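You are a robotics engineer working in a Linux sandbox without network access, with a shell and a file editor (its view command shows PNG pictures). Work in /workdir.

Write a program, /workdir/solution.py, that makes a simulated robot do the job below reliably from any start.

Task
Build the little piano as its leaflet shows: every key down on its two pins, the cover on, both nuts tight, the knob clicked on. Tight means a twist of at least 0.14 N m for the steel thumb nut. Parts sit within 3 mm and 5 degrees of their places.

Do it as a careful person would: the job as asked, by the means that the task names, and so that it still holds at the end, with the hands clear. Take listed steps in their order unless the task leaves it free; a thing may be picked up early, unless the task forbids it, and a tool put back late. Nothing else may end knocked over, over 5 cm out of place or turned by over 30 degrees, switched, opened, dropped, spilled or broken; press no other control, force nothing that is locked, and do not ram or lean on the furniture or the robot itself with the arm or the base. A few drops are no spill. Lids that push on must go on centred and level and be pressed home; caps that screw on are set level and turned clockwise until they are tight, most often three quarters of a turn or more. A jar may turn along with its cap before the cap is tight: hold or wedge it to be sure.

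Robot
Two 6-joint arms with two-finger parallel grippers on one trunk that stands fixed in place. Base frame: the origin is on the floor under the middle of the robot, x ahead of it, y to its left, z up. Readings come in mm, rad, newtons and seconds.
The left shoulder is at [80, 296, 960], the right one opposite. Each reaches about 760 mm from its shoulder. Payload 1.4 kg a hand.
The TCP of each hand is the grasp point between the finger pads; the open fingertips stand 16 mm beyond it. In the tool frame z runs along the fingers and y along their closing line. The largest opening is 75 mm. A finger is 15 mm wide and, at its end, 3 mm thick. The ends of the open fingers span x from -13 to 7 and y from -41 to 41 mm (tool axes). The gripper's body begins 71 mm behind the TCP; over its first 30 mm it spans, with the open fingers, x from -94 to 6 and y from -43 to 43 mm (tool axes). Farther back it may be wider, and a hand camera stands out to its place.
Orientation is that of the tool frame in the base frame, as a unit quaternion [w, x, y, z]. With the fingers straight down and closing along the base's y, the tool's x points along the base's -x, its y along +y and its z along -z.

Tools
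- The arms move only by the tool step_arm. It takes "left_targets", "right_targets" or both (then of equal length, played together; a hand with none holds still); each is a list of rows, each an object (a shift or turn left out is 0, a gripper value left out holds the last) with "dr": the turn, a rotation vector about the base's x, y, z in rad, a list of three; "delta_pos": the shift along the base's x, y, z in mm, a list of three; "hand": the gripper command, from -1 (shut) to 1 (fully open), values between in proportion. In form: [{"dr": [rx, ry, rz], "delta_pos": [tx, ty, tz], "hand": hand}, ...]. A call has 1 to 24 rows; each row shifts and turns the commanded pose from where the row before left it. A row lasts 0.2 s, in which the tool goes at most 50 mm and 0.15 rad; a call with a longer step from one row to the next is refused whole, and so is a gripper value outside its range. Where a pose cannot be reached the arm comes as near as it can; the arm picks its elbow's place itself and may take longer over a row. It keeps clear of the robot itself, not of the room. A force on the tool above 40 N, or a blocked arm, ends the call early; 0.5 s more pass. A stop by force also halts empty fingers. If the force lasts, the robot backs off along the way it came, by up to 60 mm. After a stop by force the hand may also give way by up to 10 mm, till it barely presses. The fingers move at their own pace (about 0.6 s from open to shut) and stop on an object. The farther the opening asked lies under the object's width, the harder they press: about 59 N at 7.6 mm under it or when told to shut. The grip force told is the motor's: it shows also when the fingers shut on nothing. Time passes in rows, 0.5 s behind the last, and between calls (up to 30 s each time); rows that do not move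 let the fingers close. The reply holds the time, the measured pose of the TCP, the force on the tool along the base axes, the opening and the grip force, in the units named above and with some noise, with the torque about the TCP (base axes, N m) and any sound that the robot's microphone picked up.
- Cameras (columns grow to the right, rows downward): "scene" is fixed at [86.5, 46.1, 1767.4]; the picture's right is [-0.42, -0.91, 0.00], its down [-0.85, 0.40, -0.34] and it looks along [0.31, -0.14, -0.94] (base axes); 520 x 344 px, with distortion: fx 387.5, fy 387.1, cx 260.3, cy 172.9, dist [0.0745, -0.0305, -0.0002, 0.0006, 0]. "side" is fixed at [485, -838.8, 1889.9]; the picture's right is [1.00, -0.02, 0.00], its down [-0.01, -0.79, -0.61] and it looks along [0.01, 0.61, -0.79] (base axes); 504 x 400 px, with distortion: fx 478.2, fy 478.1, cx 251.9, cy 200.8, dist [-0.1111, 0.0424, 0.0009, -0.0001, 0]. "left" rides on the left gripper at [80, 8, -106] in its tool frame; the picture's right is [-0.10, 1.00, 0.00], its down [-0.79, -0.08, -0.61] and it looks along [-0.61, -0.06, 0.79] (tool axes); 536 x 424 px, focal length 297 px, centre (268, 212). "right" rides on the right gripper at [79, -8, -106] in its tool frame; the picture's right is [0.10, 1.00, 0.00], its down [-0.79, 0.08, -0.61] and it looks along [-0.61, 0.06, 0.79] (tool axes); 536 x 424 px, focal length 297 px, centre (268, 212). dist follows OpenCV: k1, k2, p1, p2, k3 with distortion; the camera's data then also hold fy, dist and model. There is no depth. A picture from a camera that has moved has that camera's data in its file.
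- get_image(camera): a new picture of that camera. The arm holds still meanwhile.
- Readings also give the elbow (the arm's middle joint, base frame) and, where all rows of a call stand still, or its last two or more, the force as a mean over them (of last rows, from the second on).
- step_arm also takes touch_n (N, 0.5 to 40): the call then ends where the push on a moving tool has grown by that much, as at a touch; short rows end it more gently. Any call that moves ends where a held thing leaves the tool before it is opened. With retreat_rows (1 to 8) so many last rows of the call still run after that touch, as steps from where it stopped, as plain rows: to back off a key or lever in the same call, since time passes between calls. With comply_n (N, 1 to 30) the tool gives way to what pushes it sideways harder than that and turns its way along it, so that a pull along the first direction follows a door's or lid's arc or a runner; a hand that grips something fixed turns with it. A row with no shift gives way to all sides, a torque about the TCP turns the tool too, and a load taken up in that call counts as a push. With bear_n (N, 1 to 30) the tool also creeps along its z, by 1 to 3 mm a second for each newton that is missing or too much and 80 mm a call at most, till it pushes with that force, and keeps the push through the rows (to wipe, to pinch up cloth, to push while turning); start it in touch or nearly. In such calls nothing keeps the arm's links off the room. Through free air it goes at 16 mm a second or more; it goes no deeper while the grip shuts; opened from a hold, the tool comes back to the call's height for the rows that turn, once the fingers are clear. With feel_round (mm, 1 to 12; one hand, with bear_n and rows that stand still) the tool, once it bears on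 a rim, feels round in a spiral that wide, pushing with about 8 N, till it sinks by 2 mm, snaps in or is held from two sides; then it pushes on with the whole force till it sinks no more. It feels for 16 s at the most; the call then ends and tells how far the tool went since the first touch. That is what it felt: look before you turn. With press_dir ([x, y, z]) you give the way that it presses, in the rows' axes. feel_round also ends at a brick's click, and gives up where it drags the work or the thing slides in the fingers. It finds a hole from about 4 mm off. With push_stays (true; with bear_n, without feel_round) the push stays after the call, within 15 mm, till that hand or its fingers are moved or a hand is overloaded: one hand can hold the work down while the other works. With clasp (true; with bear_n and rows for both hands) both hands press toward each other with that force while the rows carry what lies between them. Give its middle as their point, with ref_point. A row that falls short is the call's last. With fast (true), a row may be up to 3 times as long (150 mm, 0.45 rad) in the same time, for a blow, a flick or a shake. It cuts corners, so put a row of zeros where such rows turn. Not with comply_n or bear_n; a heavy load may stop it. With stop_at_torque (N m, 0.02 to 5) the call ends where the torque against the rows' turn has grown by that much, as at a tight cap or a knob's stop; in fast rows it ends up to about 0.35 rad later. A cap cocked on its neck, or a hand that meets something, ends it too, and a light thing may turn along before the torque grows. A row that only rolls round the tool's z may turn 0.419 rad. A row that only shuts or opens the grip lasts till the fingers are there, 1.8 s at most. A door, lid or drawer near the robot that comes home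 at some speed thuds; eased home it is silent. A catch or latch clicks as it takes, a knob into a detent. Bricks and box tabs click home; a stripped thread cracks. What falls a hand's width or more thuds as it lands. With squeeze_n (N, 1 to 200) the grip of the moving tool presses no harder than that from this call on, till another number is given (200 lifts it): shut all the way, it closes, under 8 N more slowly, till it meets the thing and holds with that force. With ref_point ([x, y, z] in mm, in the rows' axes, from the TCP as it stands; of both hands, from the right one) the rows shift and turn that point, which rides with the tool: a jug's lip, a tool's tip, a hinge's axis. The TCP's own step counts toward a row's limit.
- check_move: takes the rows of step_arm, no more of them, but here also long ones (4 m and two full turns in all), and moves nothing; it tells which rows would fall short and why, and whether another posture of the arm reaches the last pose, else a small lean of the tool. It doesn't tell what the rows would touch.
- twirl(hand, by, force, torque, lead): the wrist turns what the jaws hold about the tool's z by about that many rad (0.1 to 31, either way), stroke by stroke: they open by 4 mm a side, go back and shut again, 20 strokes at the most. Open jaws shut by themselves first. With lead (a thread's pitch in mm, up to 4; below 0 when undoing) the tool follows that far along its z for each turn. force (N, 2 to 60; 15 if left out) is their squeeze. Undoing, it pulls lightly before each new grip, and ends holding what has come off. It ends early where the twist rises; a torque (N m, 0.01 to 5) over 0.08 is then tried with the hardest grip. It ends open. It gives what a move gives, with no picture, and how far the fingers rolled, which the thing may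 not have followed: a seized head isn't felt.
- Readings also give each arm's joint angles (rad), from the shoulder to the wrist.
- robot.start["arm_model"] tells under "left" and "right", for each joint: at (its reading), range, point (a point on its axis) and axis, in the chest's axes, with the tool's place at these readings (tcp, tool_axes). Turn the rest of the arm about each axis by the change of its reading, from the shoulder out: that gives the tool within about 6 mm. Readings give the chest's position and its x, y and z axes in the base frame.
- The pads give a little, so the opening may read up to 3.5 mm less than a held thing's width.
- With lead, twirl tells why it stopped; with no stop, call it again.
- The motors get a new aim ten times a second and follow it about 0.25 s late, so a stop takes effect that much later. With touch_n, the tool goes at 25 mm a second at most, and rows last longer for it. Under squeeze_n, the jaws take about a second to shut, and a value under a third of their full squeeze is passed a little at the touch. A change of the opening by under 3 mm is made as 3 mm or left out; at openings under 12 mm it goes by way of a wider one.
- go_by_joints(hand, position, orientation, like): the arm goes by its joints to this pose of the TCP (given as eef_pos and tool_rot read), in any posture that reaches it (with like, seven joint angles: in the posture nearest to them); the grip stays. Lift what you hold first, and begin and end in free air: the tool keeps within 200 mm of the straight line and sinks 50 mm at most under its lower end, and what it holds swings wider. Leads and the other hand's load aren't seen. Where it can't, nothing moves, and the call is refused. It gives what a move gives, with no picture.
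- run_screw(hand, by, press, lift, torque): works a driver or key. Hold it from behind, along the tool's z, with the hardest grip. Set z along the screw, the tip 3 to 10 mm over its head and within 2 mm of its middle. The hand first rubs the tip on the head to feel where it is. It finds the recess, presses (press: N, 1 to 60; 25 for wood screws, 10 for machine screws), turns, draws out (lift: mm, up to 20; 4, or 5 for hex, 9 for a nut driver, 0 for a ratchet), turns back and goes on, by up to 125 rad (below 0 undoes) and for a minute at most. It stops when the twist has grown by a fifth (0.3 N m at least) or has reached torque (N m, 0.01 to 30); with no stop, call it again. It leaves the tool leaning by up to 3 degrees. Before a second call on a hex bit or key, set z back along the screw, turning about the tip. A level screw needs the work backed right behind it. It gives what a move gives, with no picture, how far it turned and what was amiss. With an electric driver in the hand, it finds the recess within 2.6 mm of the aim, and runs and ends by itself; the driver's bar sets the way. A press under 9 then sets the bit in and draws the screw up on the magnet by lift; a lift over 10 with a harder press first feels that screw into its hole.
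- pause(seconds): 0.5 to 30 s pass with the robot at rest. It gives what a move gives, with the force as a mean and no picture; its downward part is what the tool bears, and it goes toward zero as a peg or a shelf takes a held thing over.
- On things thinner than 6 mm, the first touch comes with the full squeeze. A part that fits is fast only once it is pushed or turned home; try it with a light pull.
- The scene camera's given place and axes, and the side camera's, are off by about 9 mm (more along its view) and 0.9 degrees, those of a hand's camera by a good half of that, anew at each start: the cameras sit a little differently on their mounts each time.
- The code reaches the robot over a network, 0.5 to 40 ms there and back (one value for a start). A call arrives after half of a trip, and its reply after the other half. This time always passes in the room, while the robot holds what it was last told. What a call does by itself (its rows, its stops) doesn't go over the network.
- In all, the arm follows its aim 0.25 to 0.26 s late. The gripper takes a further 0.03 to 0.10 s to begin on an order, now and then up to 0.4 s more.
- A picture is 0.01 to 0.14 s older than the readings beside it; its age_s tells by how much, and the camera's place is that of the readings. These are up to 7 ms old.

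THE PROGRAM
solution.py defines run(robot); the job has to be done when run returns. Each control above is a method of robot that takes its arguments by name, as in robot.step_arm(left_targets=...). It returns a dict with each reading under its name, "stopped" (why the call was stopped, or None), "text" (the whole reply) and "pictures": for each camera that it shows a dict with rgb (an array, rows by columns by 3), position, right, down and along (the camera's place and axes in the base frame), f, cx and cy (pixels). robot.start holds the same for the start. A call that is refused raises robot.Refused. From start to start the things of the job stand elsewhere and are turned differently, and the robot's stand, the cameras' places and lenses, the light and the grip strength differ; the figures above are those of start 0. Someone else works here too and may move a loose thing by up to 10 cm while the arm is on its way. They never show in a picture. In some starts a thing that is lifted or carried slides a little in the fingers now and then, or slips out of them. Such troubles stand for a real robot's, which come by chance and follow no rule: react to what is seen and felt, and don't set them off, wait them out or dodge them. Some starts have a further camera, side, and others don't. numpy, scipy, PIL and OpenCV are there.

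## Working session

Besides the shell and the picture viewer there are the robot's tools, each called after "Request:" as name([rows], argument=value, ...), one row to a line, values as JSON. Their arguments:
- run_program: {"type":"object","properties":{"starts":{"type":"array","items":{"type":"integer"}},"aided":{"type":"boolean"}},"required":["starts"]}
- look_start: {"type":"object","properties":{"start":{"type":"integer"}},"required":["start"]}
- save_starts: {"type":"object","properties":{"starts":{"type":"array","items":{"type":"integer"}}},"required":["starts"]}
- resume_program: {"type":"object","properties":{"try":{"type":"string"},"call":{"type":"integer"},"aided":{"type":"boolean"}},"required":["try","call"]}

Start 0 reads:
time_s: 0.0
left_eef_pos: [316.0, 238.2, 1016.4]
left_tool_rot: [0.0, 0.0, 1.0, 0.002]
left_wrist_force: [-0.3, 0.0, 0.1]
left_wrist_torque: [0.01, 0.01, 0.05]
left_width: 75.0
left_finger_force: 0.1
left_joint angles: [0.208, 0.14, 0.0, 1.531, 1.473, 1.576, 0.208]
left_elbow: [116.2, 288.0, 1220.9]
right_eef_pos: [284.2, -429.5, 959.8]
right_tool_rot: [-0.005, 0.0, 1.0, -0.005]
right_wrist_force: [0.4, 0.6, -0.2]
right_wrist_torque: [-0.01, -0.02, -0.02]
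right_width: 75.0
right_finger_force: 0.1
right_joint angles: [-0.442, 0.106, 0.0, 1.796, 1.244, 1.585, -0.443]
right_elbow: [103.0, -321.1, 1223.0]
chest position: [0.1, -0.1, 960.0]
chest axes: [[1.0, 0.0, 0.0], [0.0, 1.0, 0.0], [0.0, 0.0, 1.0]]
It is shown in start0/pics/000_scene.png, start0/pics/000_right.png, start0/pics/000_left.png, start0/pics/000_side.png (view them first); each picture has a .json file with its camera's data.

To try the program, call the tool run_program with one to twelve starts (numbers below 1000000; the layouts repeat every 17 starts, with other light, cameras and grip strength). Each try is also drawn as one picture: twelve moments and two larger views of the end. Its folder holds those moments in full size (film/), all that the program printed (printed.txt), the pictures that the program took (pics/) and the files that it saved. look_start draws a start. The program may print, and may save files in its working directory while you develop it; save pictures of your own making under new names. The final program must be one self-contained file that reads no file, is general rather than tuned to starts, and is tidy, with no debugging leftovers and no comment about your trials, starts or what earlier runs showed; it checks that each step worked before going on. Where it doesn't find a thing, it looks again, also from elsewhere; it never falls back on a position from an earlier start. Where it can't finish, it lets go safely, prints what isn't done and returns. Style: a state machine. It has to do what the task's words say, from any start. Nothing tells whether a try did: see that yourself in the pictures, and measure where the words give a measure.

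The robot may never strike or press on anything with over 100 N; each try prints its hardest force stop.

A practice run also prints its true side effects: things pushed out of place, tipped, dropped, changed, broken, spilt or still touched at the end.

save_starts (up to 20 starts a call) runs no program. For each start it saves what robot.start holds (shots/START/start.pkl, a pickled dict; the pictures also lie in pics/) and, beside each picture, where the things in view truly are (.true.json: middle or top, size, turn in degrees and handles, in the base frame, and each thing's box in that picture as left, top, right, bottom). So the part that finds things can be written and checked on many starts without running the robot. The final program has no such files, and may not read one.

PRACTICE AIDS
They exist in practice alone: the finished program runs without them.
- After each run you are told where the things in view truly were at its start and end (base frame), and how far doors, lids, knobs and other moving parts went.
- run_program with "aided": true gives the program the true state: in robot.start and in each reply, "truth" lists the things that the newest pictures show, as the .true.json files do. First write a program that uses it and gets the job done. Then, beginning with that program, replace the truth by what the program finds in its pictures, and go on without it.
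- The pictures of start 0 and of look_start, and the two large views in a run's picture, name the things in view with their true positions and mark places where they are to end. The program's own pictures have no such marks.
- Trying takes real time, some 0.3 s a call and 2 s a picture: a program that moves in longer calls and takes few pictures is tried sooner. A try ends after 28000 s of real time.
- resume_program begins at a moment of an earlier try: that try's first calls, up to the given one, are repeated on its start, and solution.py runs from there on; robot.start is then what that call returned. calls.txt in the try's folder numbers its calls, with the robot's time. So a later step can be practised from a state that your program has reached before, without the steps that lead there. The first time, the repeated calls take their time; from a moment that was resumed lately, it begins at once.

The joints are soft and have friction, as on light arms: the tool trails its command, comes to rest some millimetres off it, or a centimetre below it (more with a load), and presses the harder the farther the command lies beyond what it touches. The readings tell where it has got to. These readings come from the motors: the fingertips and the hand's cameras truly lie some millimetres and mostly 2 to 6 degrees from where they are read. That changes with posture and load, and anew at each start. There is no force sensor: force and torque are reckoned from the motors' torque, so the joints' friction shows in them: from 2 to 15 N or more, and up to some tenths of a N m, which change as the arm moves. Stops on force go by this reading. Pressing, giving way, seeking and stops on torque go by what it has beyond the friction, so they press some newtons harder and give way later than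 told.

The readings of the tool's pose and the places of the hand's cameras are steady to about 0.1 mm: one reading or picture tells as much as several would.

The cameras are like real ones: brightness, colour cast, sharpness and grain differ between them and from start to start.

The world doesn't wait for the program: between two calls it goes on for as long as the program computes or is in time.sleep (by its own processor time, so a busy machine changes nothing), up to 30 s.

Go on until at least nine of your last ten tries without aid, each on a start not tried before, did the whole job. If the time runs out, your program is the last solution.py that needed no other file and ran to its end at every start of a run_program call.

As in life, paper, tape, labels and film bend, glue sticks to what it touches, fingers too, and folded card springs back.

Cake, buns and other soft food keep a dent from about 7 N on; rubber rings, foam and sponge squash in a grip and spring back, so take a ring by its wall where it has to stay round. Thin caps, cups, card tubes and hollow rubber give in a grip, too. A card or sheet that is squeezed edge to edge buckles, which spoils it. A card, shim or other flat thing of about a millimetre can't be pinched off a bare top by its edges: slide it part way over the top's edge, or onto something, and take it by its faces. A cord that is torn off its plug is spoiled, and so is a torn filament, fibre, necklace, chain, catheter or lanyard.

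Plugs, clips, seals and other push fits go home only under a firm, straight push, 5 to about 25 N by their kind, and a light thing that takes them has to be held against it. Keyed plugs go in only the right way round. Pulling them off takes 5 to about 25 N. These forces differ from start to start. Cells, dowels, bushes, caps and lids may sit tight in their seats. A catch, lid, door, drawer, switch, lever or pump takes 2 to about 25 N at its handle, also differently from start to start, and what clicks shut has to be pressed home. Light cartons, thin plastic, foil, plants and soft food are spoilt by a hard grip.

```bash
cd /workdir; ls -laR . | head -50; nproc; python3 --version; for f in start0/pics/*.json; do echo $f; cat $f; echo; done
```

```text
.:
total 16
drwxr-xr-x  4 agent agent 4096 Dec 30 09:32 .
drwxr-xr-x 22 root  root  4096 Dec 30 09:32 ..
drwxr-xr-x  2 agent agent 4096 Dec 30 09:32 pics
drwxr-xr-x  3 agent agent 4096 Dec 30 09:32 start0

./pics:
total 8
drwxr-xr-x 2 agent agent 4096 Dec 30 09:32 .
drwxr-xr-x 4 agent agent 4096 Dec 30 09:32 ..

./start0:
total 12
drwxr-xr-x 3 agent agent 4096 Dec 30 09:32 .
drwxr-xr-x 4 agent agent 4096 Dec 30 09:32 ..
drwxr-xr-x 2 agent agent 4096 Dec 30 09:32 pics

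./start0/pics:
total 1268
drwxr-xr-x 2 agent agent   4096 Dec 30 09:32 .
drwxr-xr-x 3 agent agent   4096 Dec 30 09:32 ..
-rw-r--r-- 1 agent agent    195 Jan  1  1970 000_left.json
-rw-r--r-- 1 agent agent 373705 Jan  1  1970 000_left.png
-rw-r--r-- 1 agent agent    195 Jan  1  1970 000_right.json
-rw-r--r-- 1 agent agent 288845 Jan  1  1970 000_right.png
-rw-r--r-- 1 agent agent    273 Jan  1  1970 000_scene.json
-rw-r--r-- 1 agent agent 284170 Jan  1  1970 000_scene.png
-rw-r--r-- 1 agent agent    276 Jan  1  1970 000_side.json
-rw-r--r-- 1 agent agent 318182 Jan  1  1970 000_side.png
2
Python 3.13.15
start0/pics/000_left.json
{"position": [236.0, 245.3, 1122.6], "right": [0.0967, 0.9953, 0.0034], "down": [0.787, -0.0785, 0.6119], "along": [0.6092, -0.0564, -0.791], "f": 297.2, "cx": 268.0, "cy": 212.0, "age_s": 0.079}
start0/pics/000_right.json
{"position": [206.1, -436.7, 1067.4], "right": [-0.098, 0.9952, -0.0113], "down": [0.7934, 0.085, 0.6027], "along": [0.6008, 0.0502, -0.7978], "f": 297.2, "cx": 268.0, "cy": 212.0, "age_s": 0.09}
start0/pics/000_scene.json
{"position": [86.5, 46.1, 1767.4], "right": [-0.4207, -0.9072, 0.0], "down": [-0.8522, 0.3952, -0.3428], "along": [0.311, -0.1442, -0.9394], "f": 387.5, "cx": 260.3, "cy": 172.9, "fy": 387.1, "dist": [0.0745, -0.0305, -0.0002, 0.0006, 0], "model": "radial", "age_s": 0.076}
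start0/pics/000_side.json
{"position": [485.0, -838.8, 1889.9], "right": [0.9999, -0.0168, 0.0], "down": [-0.0132, -0.7894, -0.6138], "along": [0.0103, 0.6137, -0.7895], "f": 478.2, "cx": 251.9, "cy": 200.8, "fy": 478.1, "dist": [-0.1111, 0.0424, 0.0009, -0.0001, 0], "model": "radial", "age_s": 0.079}
```

View /workdir/start0/pics/000_scene.png

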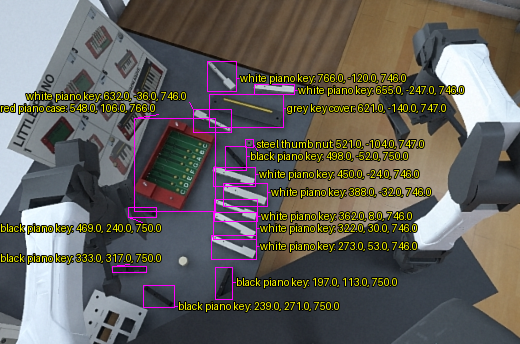

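View /workdir/start0/pics/000_right.png

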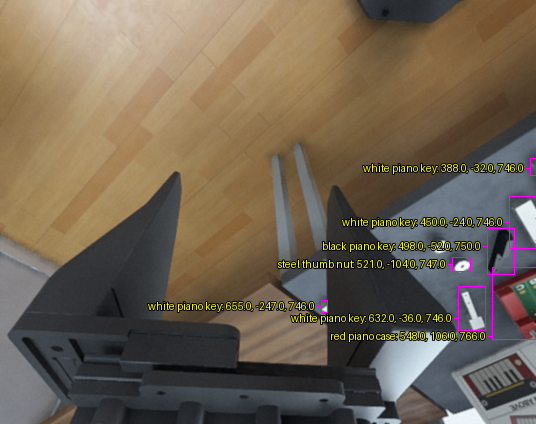

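View /workdir/start0/pics/000_left.png

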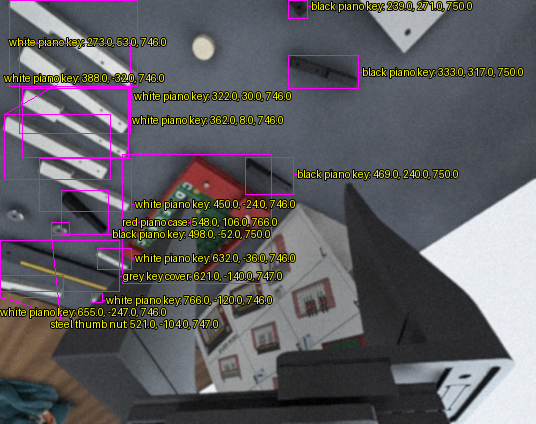

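View /workdir/start0/pics/000_side.png

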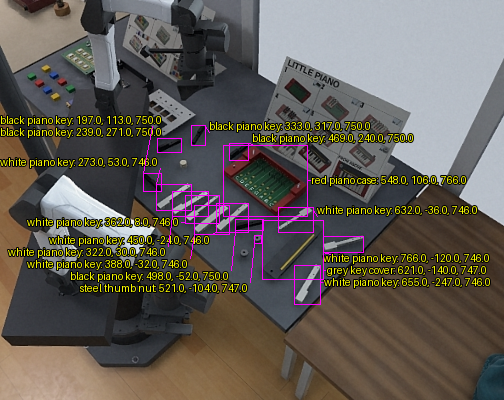

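Request:
save_starts(starts=[0,1,2,3,4,5,6,7,8,9,10,11,12,13,14,15,16])

```text
shots/0: start.pkl, pics/000_scene.true.json, pics/000_right.true.json, pics/000_left.true.json, pics/000_side.true.json
shots/1: start.pkl, pics/000_scene.true.json, pics/000_right.true.json, pics/000_left.true.json, pics/000_side.true.json
shots/2: start.pkl, pics/000_scene.true.json, pics/000_right.true.json, pics/000_left.true.json, pics/000_side.true.json
shots/3: start.pkl, pics/000_scene.true.json, pics/000_right.true.json, pics/000_left.true.json, pics/000_side.true.json
shots/4: start.pkl, pics/000_scene.true.json, pics/000_right.true.json, pics/000_left.true.json, pics/000_side.true.json
shots/5: start.pkl, pics/000_scene.true.json, pics/000_right.true.json, pics/000_left.true.json, pics/000_side.true.json
shots/6: start.pkl, pics/000_scene.true.json, pics/000_right.true.json, pics/000_left.true.json, pics/000_side.true.json
shots/7: start.pkl, pics/000_scene.true.json, pics/000_right.true.json, pics/000_left.true.json, pics/000_side.true.json
shots/8: start.pkl, pics/000_scene.true.json, pics/000_right.true.json, pics/000_left.true.json, pics/000_side.true.json
shots/9: start.pkl, pics/000_scene.true.json, pics/000_right.true.json, pics/000_left.true.json, pics/000_side.true.json
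shots/10: start.pkl, pics/000_scene.true.json, pics/000_right.true.json, pics/000_left.true.json, pics/000_side.true.json
shots/11: start.pkl, pics/000_scene.true.json, pics/000_right.true.json, pics/000_left.true.json, pics/000_side.true.json
shots/12: start.pkl, pics/000_scene.true.json, pics/000_right.true.json, pics/000_left.true.json, pics/000_side.true.json
shots/13: start.pkl, pics/000_scene.true.json, pics/000_right.true.json, pics/000_left.true.json, pics/000_side.true.json
shots/14: start.pkl, pics/000_scene.true.json, pics/000_right.true.json, pics/000_left.true.json, pics/000_side.true.json
shots/15: start.pkl, pics/000_scene.true.json, pics/000_right.true.json, pics/000_left.true.json, pics/000_side.true.json
shots/16: start.pkl, pics/000_scene.true.json, pics/000_right.true.json, pics/000_left.true.json, pics/000_side.true.json
```

```bash
cd /workdir; ls -R shots | head -40; python3 -c "
import cv2, scipy, numpy, PIL; print(cv2.__version__, scipy.__version__, numpy.__version__, PIL.__version__)"; pip list 2>/dev/null; free -g
```

```text
shots:
0
1
10
11
12
13
14
15
16
2
3
4
5
6
7
8
9

shots/0:
pics
start.pkl

shots/0/pics:
000_left.json
000_left.png
000_left.true.json
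000_right.json
000_right.png
000_right.true.json
000_scene.json
000_scene.png
000_scene.true.json
000_side.json
000_side.png
000_side.true.json

shots/1:
pics
start.pkl
4.12.0 1.16.1 2.3.5 12.3.0
               total        used        free      shared  buff/cache   available
Mem:               3           0           3           0           0           3
Swap:              0           0           0
```

```bash
cd /workdir; cat shots/0/pics/000_scene.true.json; echo; python3 -c "
import pickle
s=pickle.load(open('shots/0/start.pkl','rb'))
for k,v in s.items():
    if k=='pictures':
        for c,p in v.items(): print(c,{a:(b.shape if a=='rgb' else b) for a,b in p.items()})
    else: print(k,':',v)
"; ls shots/*/pics/*side.png
```

```text
{"time_s": 0.0, "things": [{"name": "red piano case", "centre": [548.0, 106.0, 766.0], "size": [230.0, 134.0, 53.0], "yaw": -46.0, "tilt": 0, "foot_top_z": [740.0, 793.0], "box": [134, 118, 215, 211]}, {"name": "white piano key", "centre": [655.0, -247.0, 746.0], "size": [20.0, 120.0, 12.0], "yaw": -32.0, "tilt": 0, "foot_top_z": [740.0, 752.0], "box": [254, 84, 294, 94]}, {"name": "white piano key", "centre": [362.0, 8.0, 746.0], "size": [20.0, 120.0, 12.0], "yaw": -46.0, "tilt": 0, "foot_top_z": [740.0, 752.0], "box": [214, 199, 257, 221]}, {"name": "white piano key", "centre": [450.0, -24.0, 746.0], "size": [20.0, 120.0, 12.0], "yaw": -43.0, "tilt": 0, "foot_top_z": [740.0, 752.0], "box": [213, 167, 255, 186]}, {"name": "white piano key", "centre": [273.0, 53.0, 746.0], "size": [20.0, 120.0, 12.0], "yaw": -48.0, "tilt": 0, "foot_top_z": [740.0, 752.0], "box": [211, 235, 256, 259]}, {"name": "white piano key", "centre": [632.0, -36.0, 746.0], "size": [20.0, 120.0, 12.0], "yaw": 126.0, "tilt": 0, "foot_top_z": [740.0, 752.0], "box": [193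, 109, 231, 132]}, {"name": "white piano key", "centre": [766.0, -120.0, 746.0], "size": [20.0, 120.0, 12.0], "yaw": -74.0, "tilt": 0, "foot_top_z": [740.0, 752.0], "box": [207, 61, 236, 91]}, {"name": "white piano key", "centre": [322.0, 30.0, 746.0], "size": [20.0, 120.0, 12.0], "yaw": -52.0, "tilt": 0, "foot_top_z": [740.0, 752.0], "box": [213, 212, 256, 239]}, {"name": "white piano key", "centre": [388.0, -32.0, 746.0], "size": [20.0, 120.0, 12.0], "yaw": -45.0, "tilt": 0, "foot_top_z": [740.0, 752.0], "box": [223, 183, 267, 206]}, {"name": "black piano key", "centre": [469.0, 240.0, 750.0], "size": [10.0, 83.0, 21.0], "yaw": -44.0, "tilt": 0, "foot_top_z": [740.0, 761.0], "box": [128, 207, 156, 217]}, {"name": "black piano key", "centre": [239.0, 271.0, 750.0], "size": [10.0, 83.0, 21.0], "yaw": -55.0, "tilt": 0, "foot_top_z": [740.0, 761.0], "box": [143, 285, 174, 307]}, {"name": "black piano key", "centre": [197.0, 113.0, 750.0], "size": [10.0, 83.0, 21.0], "yaw": 42.0, "tilt": 0, "foot_top_z": [740.0, 761.0], "box": [215, 267, 232, 299]}, {"name": "black piano key", "centre": [333.0, 317.0, 750.0], "size": [10.0, 83.0, 21.0], "yaw": 157.0, "tilt": 0, "foot_top_z": [740.0, 761.0], "box": [112, 266, 146, 272]}, {"name": "black piano key", "centre": [498.0, -52.0, 750.0], "size": [10.0, 83.0, 21.0], "yaw": -75.0, "tilt": 0, "foot_top_z": [740.0, 761.0], "box": [225, 146, 246, 170]}, {"name": "grey key cover", "centre": [621.0, -140.0, 747.0], "size": [214.0, 50.0, 14.0], "yaw": 48.0, "tilt": 0, "foot_top_z": [740.0, 753.0], "box": [209, 94, 283, 127]}, {"name": "steel thumb nut", "centre": [521.0, -104.0, 747.0], "size": [21.0, 21.0, 15.0], "yaw": -130.0, "tilt": 0, "foot_top_z": [740.0, 755.0], "box": [245, 139, 253, 147]}]}
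stopped : None
text : time_s: 0.0
left_eef_pos: [316.0, 238.2, 1016.4]
left_tool_rot: [0.0, 0.0, 1.0, 0.002]
left_wrist_force: [-0.3, 0.0, 0.1]
left_wrist_torque: [0.01, 0.01, 0.05]
left_width: 75.0
left_finger_force: 0.1
left_joint angles: [0.208, 0.14, 0.0, 1.531, 1.473, 1.576, 0.208]
left_elbow: [116.2, 288.0, 1220.9]
right_eef_pos: [284.2, -429.5, 959.8]
right_tool_rot: [-0.005, 0.0, 1.0, -0.005]
right_wrist_force: [0.4, 0.6, -0.2]
right_wrist_torque: [-0.01, -0.02, -0.02]
right_width: 75.0
right_finger_force: 0.1
right_joint angles: [-0.442, 0.106, 0.0, 1.796, 1.244, 1.585, -0.443]
right_elbow: [103.0, -321.1, 1223.0]
chest position: [0.1, -0.1, 960.0]
chest axes: [[1.0, 0.0, 0.0], [0.0, 1.0, 0.0], [0.0, 0.0, 1.0]]
time_s : 0.0
left_eef_pos : [316.0, 238.2, 1016.4]
left_tool_rot : [0.0, 0.0, 1.0, 0.002]
left_wrist_force : [-0.3, 0.0, 0.1]
left_wrist_torque : [0.01, 0.01, 0.05]
left_width : 75.0
left_finger_force : 0.1
left_joint angles : [0.208, 0.14, 0.0, 1.531, 1.473, 1.576, 0.208]
left_elbow : [116.2, 288.0, 1220.9]
right_eef_pos : [284.2, -429.5, 959.8]
right_tool_rot : [-0.005, 0.0, 1.0, -0.005]
right_wrist_force : [0.4, 0.6, -0.2]
right_wrist_torque : [-0.01, -0.02, -0.02]
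right_width : 75.0
right_finger_force : 0.1
right_joint angles : [-0.442, 0.106, 0.0, 1.796, 1.244, 1.585, -0.443]
right_elbow : [103.0, -321.1, 1223.0]
chest position : [0.1, -0.1, 960.0]
chest axes : [[1.0, 0.0, 0.0], [0.0, 1.0, 0.0], [0.0, 0.0, 1.0]]
scene {'position': array([  86.5,   46.1, 1767.4]), 'right': array([-0.4207, -0.9072,  0.    ]), 'down': array([-0.8522,  0.3952, -0.3428]), 'along': array([ 0.311 , -0.1442, -0.9394]), 'f': 387.5, 'cx': 260.3, 'cy': 172.9, 'fy': 387.1, 'dist': array([ 0.0745, -0.0305, -0.0002,  0.0006,  0.    ]), 'model': 'radial', 'age_s': 0.076, 'rgb': (344, 520, 3)}
right {'position': array([ 206.1, -436.7, 1067.4]), 'right': array([-0.098 ,  0.9952, -0.0113]), 'down': array([0.7934, 0.085 , 0.6027]), 'along': array([ 0.6008,  0.0502, -0.7978]), 'f': 297.2, 'cx': 268.0, 'cy': 212.0, 'age_s': 0.09, 'rgb': (424, 536, 3)}
left {'position': array([ 236. ,  245.3, 1122.6]), 'right': array([0.0967, 0.9953, 0.0034]), 'down': array([ 0.787 , -0.0785,  0.6119]), 'along': array([ 0.6092, -0.0564, -0.791 ]), 'f': 297.2, 'cx': 268.0, 'cy': 212.0, 'age_s': 0.079, 'rgb': (424, 536, 3)}
side {'position': array([ 485. , -838.8, 1889.9]), 'right': array([ 0.9999, -0.0168,  0.    ]), 'down': array([-0.0132, -0.7894, -0.6138]), 'along': array([ 0.0103,  0.6137, -0.7895]), 'f': 478.2, 'cx': 251.9, 'cy': 200.8, 'fy': 478.1, 'dist': array([-1.111e-01,  4.240e-02,  9.000e-04, -1.000e-04,  0.000e+00]), 'model': 'radial', 'age_s': 0.079, 'rgb': (400, 504, 3)}
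arm_model : {'left': {'at': [0.207, 0.13998, 0.0, 1.53048, 1.47219, 1.57673, 0.20787], 'range': [[-2.58309, 3.01942], [-1.53589, 2.05949], [0.0, 0.0], [0.03491, 3.05433], [-1.53589, 1.53589], [0.03491, 3.10669], [-2.05949, 2.05949]], 'point': [[60.0, 300.0, -40.9], [79.6, 295.9, 0.0], [79.6, 295.9, 0.0], [115.6, 288.3, 261.4], [360.0, 236.9, 296.8], [398.6, 228.9, 222.7], [360.0, 237.2, 187.5]], 'axis': [[0.0, 0.0, -1.0], [0.2056, 0.9786, 0.0], [0.0, 0.0, 0.0], [0.2056, 0.9786, 0.0], [0.2056, 0.9786, 0.0], [0.9786, -0.2056, -0.001], [-0.0002, -0.006, 1.0]], 'slides': [False, False, False, False, False, False, False], 'tcp': [316.0, 238.0, 56.5], 'tool_axes': [[-1.0, -0.0008, -0.0002], [-0.0008, 1.0, 0.006], [0.0002, 0.006, -1.0]]}, 'right': {'at': [-0.44244, 0.10612, 0.0, 1.79612, 1.24477, 1.58406, -0.44279], 'range': [[-2.58309, 3.01942], [-1.53589, 2.05949], [0.0, 0.0], [0.03491, 3.05433], [-1.53589, 1.53589], [0.03491, 3.10669], [-2.05949, 2.05949]], 'point': [[60.0, -300.0, -40.9], [78.1, -308.5, 0.0], [78.1, -308.5, 0.0], [103.4, -320.5, 262.5], [330.4, -428.0, 239.5], [365.7, -444.8, 165.3], [329.6, -428.2, 130.2]], 'axis': [[0.0, 0.0, 1.0], [0.4281, 0.9037, 0.0], [0.0, 0.0, 0.0], [0.4281, 0.9037, 0.0], [0.4281, 0.9037, 0.0], [-0.9037, 0.4281, 0.0055], [-0.0106, -0.0096, -0.9999]], 'slides': [False, False, False, False, False, False, False], 'tcp': [284.2, -429.5, -0.3], 'tool_axes': [[-0.9999, -0.0004, 0.0106], [-0.0005, 1.0, -0.0096], [-0.0106, -0.0096, -0.9999]]}}
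shots/0/pics/000_side.png
shots/1/pics/000_side.png
shots/10/pics/000_side.png
shots/11/pics/000_side.png
shots/12/pics/000_side.png
shots/13/pics/000_side.png
shots/14/pics/000_side.png
shots/15/pics/000_side.png
shots/16/pics/000_side.png
shots/2/pics/000_side.png
shots/3/pics/000_side.png
shots/4/pics/000_side.png
shots/5/pics/000_side.png
shots/6/pics/000_side.png
shots/7/pics/000_side.png
shots/8/pics/000_side.png
shots/9/pics/000_side.png
```

```bash
cd /workdir; mkdir -p v; cat > mont.py <<'E'
import cv2,numpy as np,sys
def mont(ims,cols,scale=1):
    h=max(i.shape[0] for i in ims); w=max(i.shape[1] for i in ims)
    rows=(len(ims)+cols-1)//cols
    M=np.zeros((rows*h,cols*w,3),np.uint8)
    for k,i in enumerate(ims):
        if i.ndim==2: i=cv2.cvtColor(i,cv2.COLOR_GRAY2BGR)
        M[k//cols*h:k//cols*h+i.shape[0],k%cols*w:k%cols*w+i.shape[1]]=i
    if scale!=1: M=cv2.resize(M,None,fx=scale,fy=scale,interpolation=cv2.INTER_CUBIC)
    return M
if __name__=='__main__':
    out=sys.argv[1]; cols=int(sys.argv[2]); sc=float(sys.argv[3])
    ims=[]
    for f in sys.argv[4:]:
        i=cv2.imread(f); cv2.putText(i,f[-32:],(3,12),0,0.4,(0,255,255),1); ims.append(i)
    cv2.imwrite(out,mont(ims,cols,sc))
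E
python3 mont.py v/a.png 3 1 shots/{0..8}/pics/000_scene.png; python3 mont.py v/b.png 3 1 shots/{9..16}/pics/000_scene.png;  python3 mont.py v/c.png 1 3 shots/0/pics/000_scene.png
```

```text
(no output)
```

View /workdir/v/a.png

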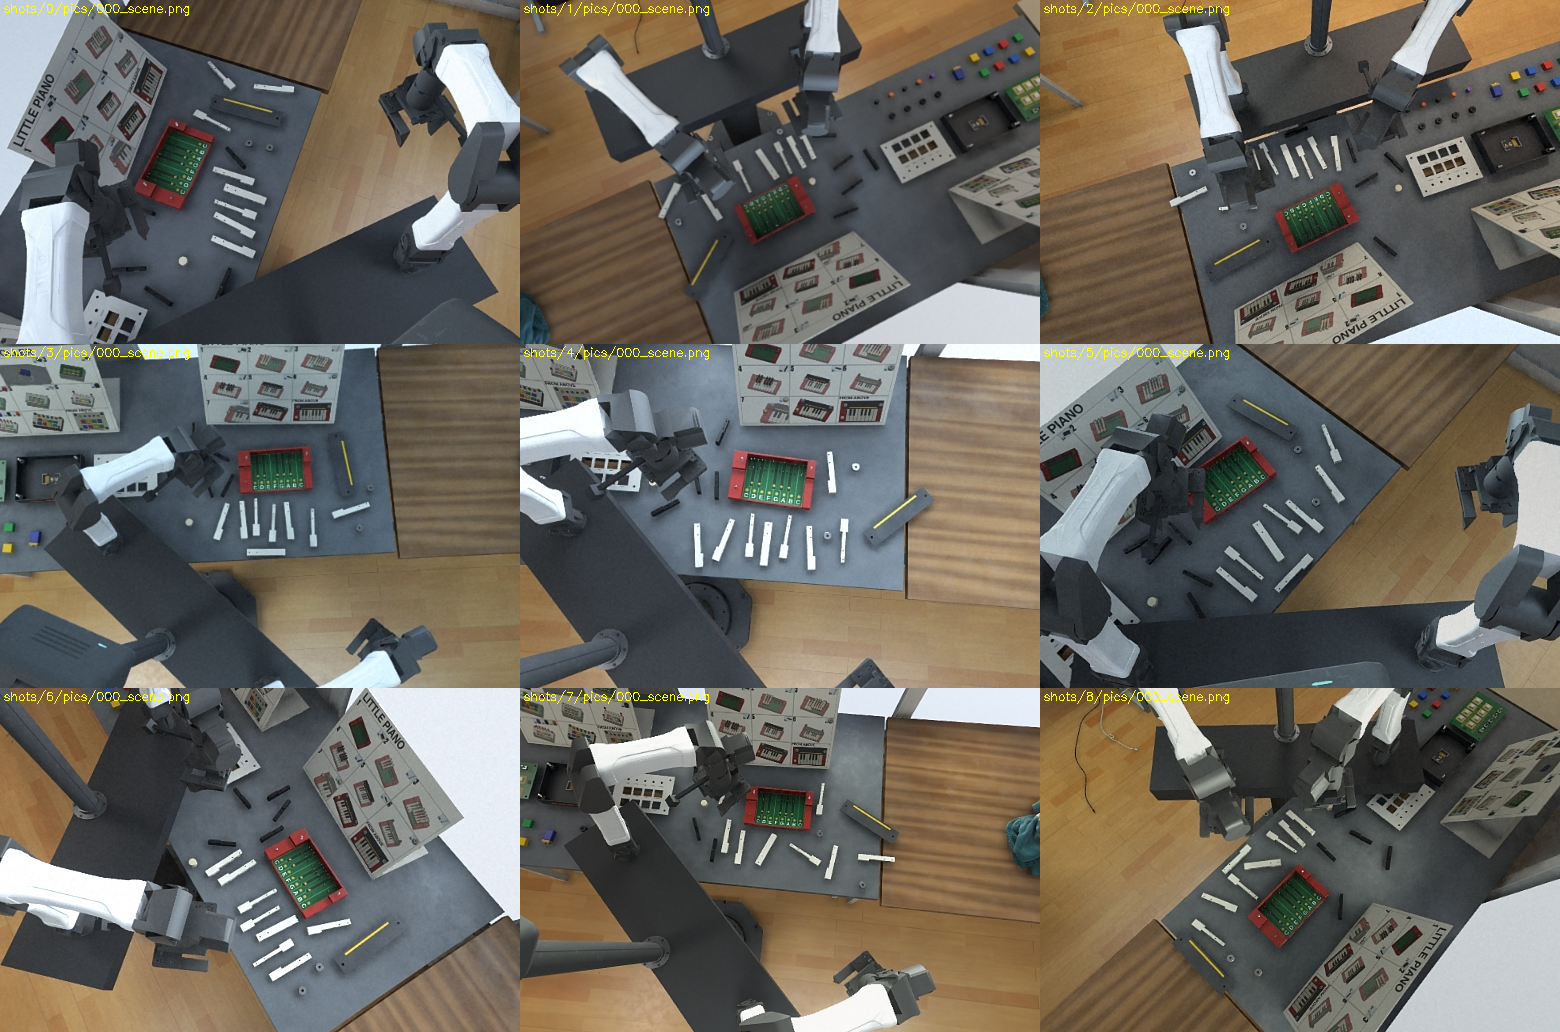

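View /workdir/v/b.png

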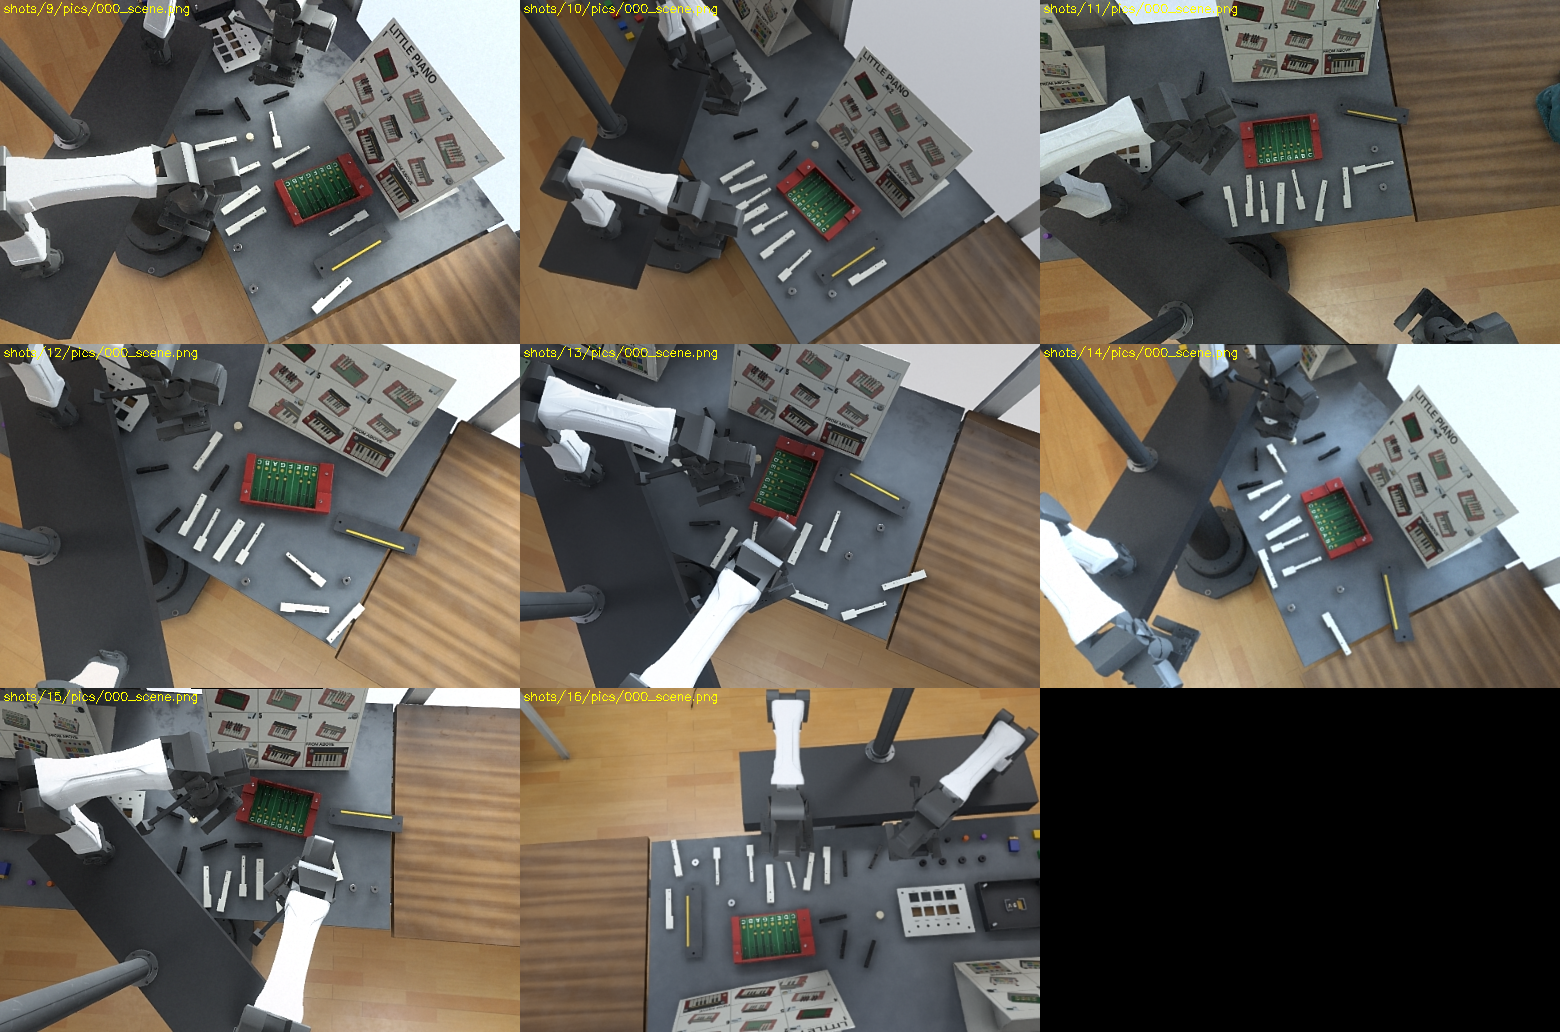

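View /workdir/v/c.png

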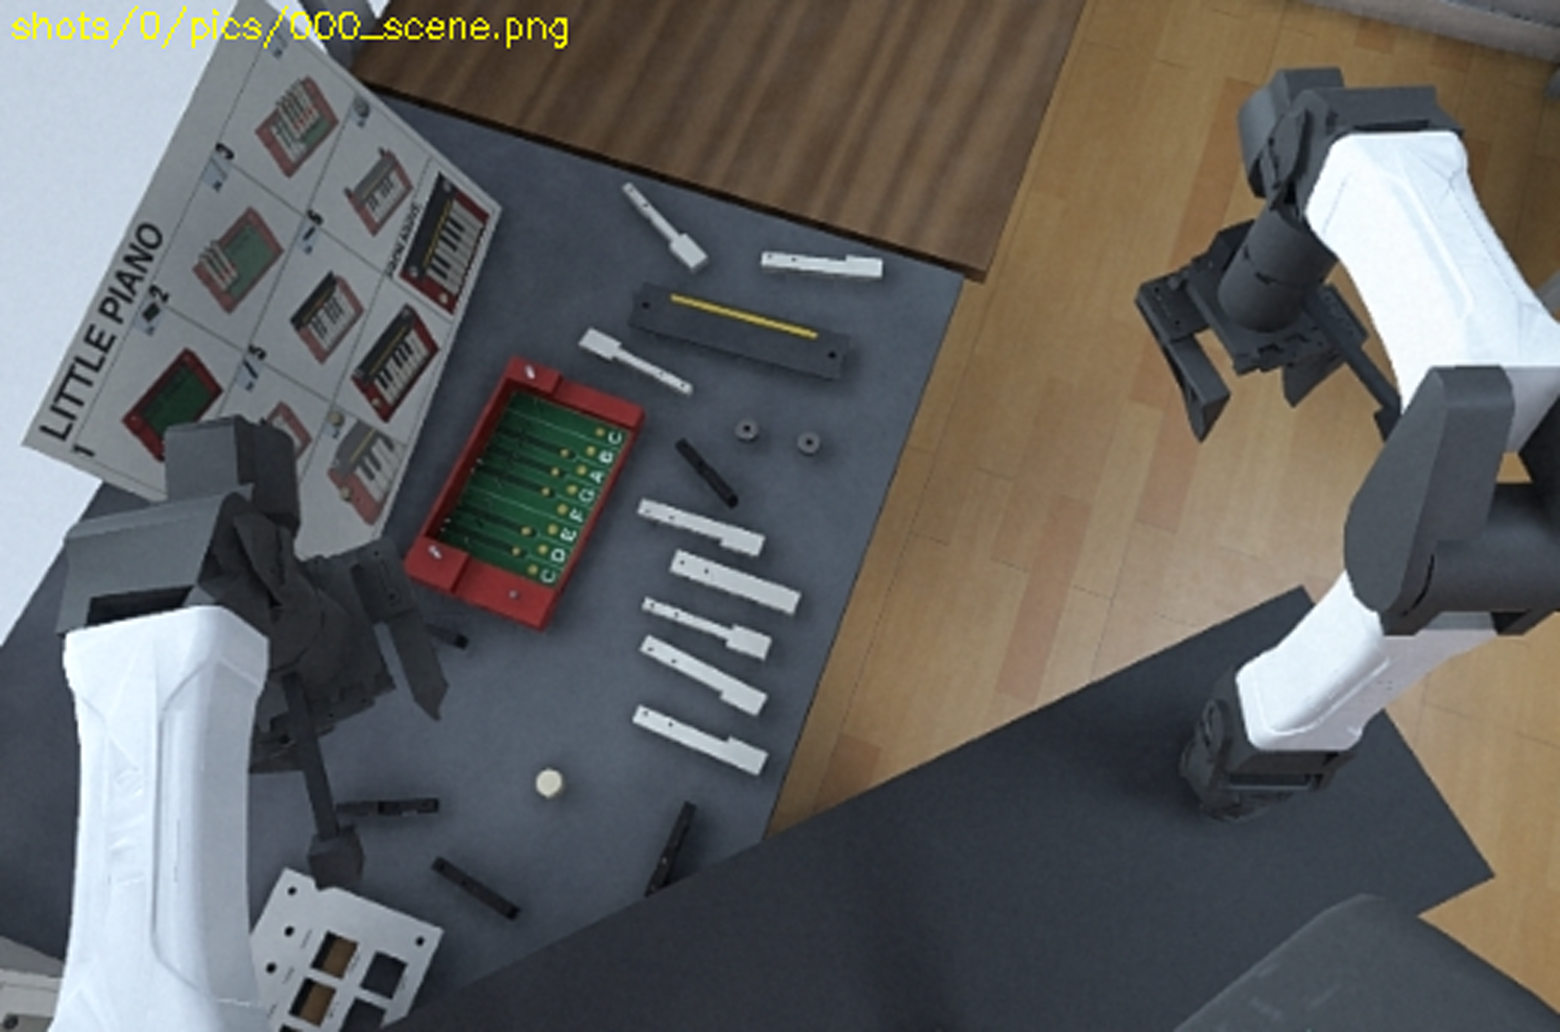

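```bash
cd /workdir; cat > lay.py <<'E'
import json,glob,pickle,numpy as np
import cv2
from mont import mont
ims=[]
for s in range(17):
    th={}
    for c in ['scene','side','left','right']:
        for t in json.load(open(f'shots/{s}/pics/000_{c}.true.json'))['things']:
            th[(t['name'],tuple(t['centre']))]=t
    st=pickle.load(open(f'shots/{s}/start.pkl','rb'))
    print(s,st['chest position'],st['left_eef_pos'],st['right_eef_pos'],st['pictures']['scene']['position'],st['pictures']['side']['position'],st['pictures']['left']['f'],st['pictures']['right']['f'])
    im=np.full((520,520,3),255,np.uint8)
    P=lambda x,y:(int(260-y*0.45),int(470-x*0.45))
    for y in (296,-296):
        cv2.circle(im,P(60,y),4,(0,0,0),-1); cv2.circle(im,P(60,y),int(620*.45),(200,200,200),1)
    names={}
    for t in th.values():
        names[t['name']]=names.get(t['name'],0)+1
        if 'key' not in t['name'] or 'cover' in t['name']: print('   ',t['name'],t['centre'],t['size'],t['yaw'],t['foot_top_z'])
        a=np.radians(t['yaw']);R=np.array([[np.cos(a),-np.sin(a)],[np.sin(a),np.cos(a)]])
        pts=[P(*(np.array(t['centre'][:2])+R@(np.array(t['size'][:2])/2*k))) for k in ([1,1],[1,-1],[-1,-1],[-1,1])]
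        cv2.polylines(im,[np.array(pts)],True,(0,0,255) if 'case' in t['name'] else (0,0,0) if 'black' in t['name'] else (255,0,0),1)
        cv2.line(im,pts[1],pts[2],(0,180,0),2)
    print('   ',names)
    cv2.putText(im,str(s),(5,20),0,0.7,(0,0,0),2)
    ims.append(im)
cv2.imwrite('v/a.png',mont(ims,5,0.75))
E
python3 lay.py
```

```text
0 [0.1, -0.1, 960.0] [316.0, 238.2, 1016.4] [284.2, -429.5, 959.8] [  86.5   46.1 1767.4] [ 485.  -838.8 1889.9] 297.2 297.2
    red piano case [548.0, 106.0, 766.0] [230.0, 134.0, 53.0] -46.0 [740.0, 793.0]
    grey key cover [621.0, -140.0, 747.0] [214.0, 50.0, 14.0] 48.0 [740.0, 753.0]
    steel thumb nut [521.0, -104.0, 747.0] [21.0, 21.0, 15.0] -130.0 [740.0, 755.0]
    {'red piano case': 1, 'white piano key': 8, 'black piano key': 5, 'grey key cover': 1, 'steel thumb nut': 1}
1 [0.1, -0.1, 960.0] [310.1, 126.7, 986.1] [349.8, -181.8, 963.2] [ 635.   -87.9 1814. ] [ 149.2  671.5 1458.1] 297.2 297.2
    red piano case [508.0, -53.0, 766.0] [230.0, 134.0, 53.0] -89.0 [740.0, 793.0]
    grey key cover [575.0, -310.0, 747.0] [214.0, 50.0, 14.0] -54.0 [740.0, 753.0]
    steel thumb nut [273.0, 79.0, 747.0] [21.0, 21.0, 15.0] -95.0 [740.0, 755.0]
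    {'red piano case': 1, 'white piano key': 8, 'black piano key': 5, 'grey key cover': 1, 'steel thumb nut': 1}
2 [0.1, 0.0, 960.0] [273.2, 11.6, 963.7] [291.6, -331.5, 963.0] [ 545.1 -258.8 1754.8] [  69.8 -830.4 1478.5] 297.2 297.2
    red piano case [463.0, -182.0, 766.0] [230.0, 134.0, 53.0] -83.0 [740.0, 793.0]
    grey key cover [501.0, -443.0, 747.0] [214.0, 50.0, 14.0] -81.0 [740.0, 753.0]
    steel thumb nut [197.0, -513.0, 747.0] [21.0, 21.0, 15.0] 158.0 [740.0, 755.0]
    {'red piano case': 1, 'white piano key': 8, 'black piano key': 5, 'grey key cover': 1, 'steel thumb nut': 1}
3 [0.0, -0.1, 960.0] [321.7, 229.3, 962.5] [288.2, -422.6, 960.3] [ 221.  -148.6 2162.4] [ 687.  -724.9 1411.5] 297.2 297.2
    red piano case [564.0, 114.0, 766.0] [230.0, 134.0, 53.0] -44.0 [740.0, 793.0]
    grey key cover [726.0, -30.0, 747.0] [214.0, 50.0, 14.0] 52.0 [740.0, 753.0]
    steel thumb nut [601.0, -206.0, 747.0] [21.0, 21.0, 15.0] 161.0 [740.0, 755.0]
    {'red piano case': 1, 'white piano key': 8, 'black piano key': 5, 'grey key cover': 1, 'steel thumb nut': 1}
4 [0.0, 0.1, 960.0] [288.5, 169.0, 1025.9] [285.6, -426.7, 959.9] [ 328.6 -173.5 1820. ] [ 642.1 -672.9 1572.8] 297.2 297.2
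    red piano case [519.0, 86.0, 766.0] [230.0, 134.0, 53.0] -49.0 [740.0, 793.0]
    grey key cover [716.0, -219.0, 747.0] [214.0, 50.0, 14.0] 176.0 [740.0, 753.0]
    steel thumb nut [724.0, -38.0, 747.0] [21.0, 21.0, 15.0] 152.0 [740.0, 755.0]
    {'red piano case': 1, 'white piano key': 8, 'black piano key': 5, 'grey key cover': 1, 'steel thumb nut': 1}
5 [0.0, -0.2, 959.8] [340.2, 201.2, 962.1] [292.0, -412.7, 989.8] [  39.   -32.9 1783.1] [ 489.6 -624.8 1581.6] 297.2 297.2
    red piano case [534.0, 134.0, 766.0] [230.0, 134.0, 53.0] -55.0 [740.0, 793.0]
    grey key cover [725.0, 33.0, 747.0] [214.0, 50.0, 14.0] 54.0 [740.0, 753.0]
    steel thumb nut [455.0, -98.0, 747.0] [21.0, 21.0, 15.0] 32.0 [740.0, 755.0]
    {'red piano case': 1, 'white piano key': 8, 'black piano key': 5, 'grey key cover': 1, 'steel thumb nut': 1}
6 [0.1, -0.0, 959.9] [256.1, 93.9, 999.8] [306.8, -300.4, 999.2] [ 515.3 -374.9 1761.5] [  694.  -1075.5  1621.8] 297.2 297.2
    red piano case [559.0, -14.0, 766.0] [230.0, 134.0, 53.0] -47.0 [740.0, 793.0]
    grey key cover [770.0, -165.0, 747.0] [214.0, 50.0, 14.0] -132.0 [740.0, 753.0]
    steel thumb nut [616.0, -325.0, 747.0] [21.0, 21.0, 15.0] 86.0 [740.0, 755.0]
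    {'red piano case': 1, 'white piano key': 8, 'black piano key': 5, 'grey key cover': 1, 'steel thumb nut': 1}
7 [0.1, -0.2, 960.0] [339.3, 203.3, 984.9] [292.2, -413.1, 960.4] [ 232.8 -216.2 1854.7] [  738.2 -1073.3  1660.9] 297.2 297.2
    red piano case [530.0, 151.0, 766.0] [230.0, 134.0, 53.0] -45.0 [740.0, 793.0]
    grey key cover [746.0, -83.0, 747.0] [214.0, 50.0, 14.0] 105.0 [740.0, 753.0]
    steel thumb nut [583.0, -10.0, 747.0] [21.0, 21.0, 15.0] 117.0 [740.0, 755.0]
    {'red piano case': 1, 'white piano key': 8, 'black piano key': 5, 'grey key cover': 1, 'steel thumb nut': 1}
8 [0.1, -0.0, 959.8] [256.5, 93.4, 1009.1] [309.1, -135.7, 996.5] [ 703.    18.2 1741.5] [ 631.5 -670.7 1507.2] 297.2 297.2
    red piano case [524.0, -9.0, 766.0] [230.0, 134.0, 53.0] 135.0 [740.0, 793.0]
    grey key cover [681.0, -270.0, 747.0] [214.0, 50.0, 14.0] -135.0 [740.0, 753.0]
    steel thumb nut [673.0, -188.0, 747.0] [21.0, 21.0, 15.0] 0.0 [740.0, 755.0]
    {'red piano case': 1, 'white piano key': 8, 'black piano key': 5, 'grey key cover': 1, 'steel thumb nut': 1}
9 [0.2, -0.0, 960.1] [368.4, 279.0, 963.8] [315.4, -107.3, 963.5] [ 553.3 -286.2 1765.6] [ 886.4 -601.7 1372.6] 297.2 297.2
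    red piano case [602.0, 109.0, 766.0] [230.0, 134.0, 53.0] -138.0 [740.0, 793.0]
    grey key cover [721.0, -24.0, 747.0] [214.0, 50.0, 14.0] 49.0 [740.0, 753.0]
    steel thumb nut [439.0, -117.0, 747.0] [21.0, 21.0, 15.0] 95.0 [740.0, 755.0]
    {'red piano case': 1, 'white piano key': 8, 'black piano key': 5, 'grey key cover': 1, 'steel thumb nut': 1}
10 [0.0, -0.1, 959.9] [263.3, 69.1, 994.5] [306.5, -300.4, 990.8] [ 585.2 -595.7 2040.9] [ 721.2 -775.6 1442.1] 297.2 297.2
    red piano case [592.0, -64.0, 766.0] [230.0, 134.0, 53.0] -37.0 [740.0, 793.0]
    grey key cover [712.0, -217.0, 747.0] [214.0, 50.0, 14.0] 45.0 [740.0, 753.0]
    steel thumb nut [677.0, -329.0, 747.0] [21.0, 21.0, 15.0] 123.0 [740.0, 755.0]
    {'red piano case': 1, 'white piano key': 8, 'black piano key': 5, 'grey key cover': 1, 'steel thumb nut': 1}
11 [0.1, -0.2, 960.0] [287.9, 169.1, 1028.0] [280.8, -437.6, 958.6] [ 285.8 -119.  1836.3] [ 743.3 -692.5 1471.2] 297.2 297.2
    red piano case [485.0, 98.0, 766.0] [230.0, 134.0, 53.0] -45.0 [740.0, 793.0]
    grey key cover [733.0, -59.0, 747.0] [214.0, 50.0, 14.0] -63.0 [740.0, 753.0]
    steel thumb nut [639.0, -134.0, 747.0] [21.0, 21.0, 15.0] -38.0 [740.0, 755.0]
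    {'red piano case': 1, 'white piano key': 8, 'black piano key': 5, 'grey key cover': 1, 'steel thumb nut': 1}
12 [-0.0, 0.1, 959.9] [301.2, 143.5, 1020.4] [268.7, -450.4, 1007.7] [ 405.2 -250.1 1827. ] [ 626.3 -937.6 1854.5] 297.2 297.2
    red piano case [548.0, 23.0, 766.0] [230.0, 134.0, 53.0] 157.0 [740.0, 793.0]
    grey key cover [733.0, -163.0, 747.0] [214.0, 50.0, 14.0] -33.0 [740.0, 753.0]
    steel thumb nut [379.0, -194.0, 747.0] [21.0, 21.0, 15.0] -1.0 [740.0, 755.0]
    {'red piano case': 1, 'white piano key': 8, 'black piano key': 5, 'grey key cover': 1, 'steel thumb nut': 1}
13 [0.0, 0.0, 959.9] [306.8, 130.8, 964.0] [315.4, -108.5, 963.7] [ 379.1 -161.6 1813.1] [  685.7 -1021.6  1659.6] 297.2 297.2
    red piano case [519.0, 120.0, 766.0] [230.0, 134.0, 53.0] -135.0 [740.0, 793.0]
    grey key cover [724.0, -1.0, 747.0] [214.0, 50.0, 14.0] 127.0 [740.0, 753.0]
    steel thumb nut [701.0, -103.0, 747.0] [21.0, 21.0, 15.0] -17.0 [740.0, 755.0]
    {'red piano case': 1, 'white piano key': 8, 'black piano key': 5, 'grey key cover': 1, 'steel thumb nut': 1}
14 [0.2, 0.1, 959.8] [300.4, 146.0, 1005.0] [278.8, -442.0, 961.5] [ 588.7 -393.2 1798.5] [ 579.  -897.4 1387.7] 297.2 297.2
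    red piano case [537.0, 55.0, 766.0] [230.0, 134.0, 53.0] -48.0 [740.0, 793.0]
    grey key cover [773.0, -126.0, 747.0] [214.0, 50.0, 14.0] -64.0 [740.0, 753.0]
    steel thumb nut [502.0, -244.0, 747.0] [21.0, 21.0, 15.0] -153.0 [740.0, 755.0]
    {'red piano case': 1, 'white piano key': 8, 'black piano key': 5, 'grey key cover': 1, 'steel thumb nut': 1}
15 [-0.0, -0.1, 960.0] [295.8, 155.1, 1018.1] [312.9, -117.5, 962.6] [ 263.4 -115.6 1801.7] [ 866.4 -612.  1392.8] 297.2 297.2
    red piano case [514.0, 104.0, 766.0] [230.0, 134.0, 53.0] -56.0 [740.0, 793.0]
    grey key cover [685.0, -95.0, 747.0] [214.0, 50.0, 14.0] 131.0 [740.0, 753.0]
    steel thumb nut [561.0, -261.0, 747.0] [21.0, 21.0, 15.0] -151.0 [740.0, 755.0]
    {'red piano case': 1, 'white piano key': 8, 'black piano key': 5, 'grey key cover': 1, 'steel thumb nut': 1}
16 [-0.0, 0.1, 960.0] [274.1, -5.4, 963.9] [239.2, -314.7, 1006.0] [ 712.6 -366.2 2070.7] [  102.1 -1302.   1637.6] 297.2 297.2
    red piano case [480.0, -371.0, 766.0] [230.0, 134.0, 53.0] -88.0 [740.0, 793.0]
    grey key cover [415.0, -600.0, 747.0] [214.0, 50.0, 14.0] 0.0 [740.0, 753.0]
    steel thumb nut [235.0, -591.0, 747.0] [21.0, 21.0, 15.0] 52.0 [740.0, 755.0]
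    {'red piano case': 1, 'white piano key': 8, 'black piano key': 5, 'grey key cover': 1, 'steel thumb nut': 1}
```

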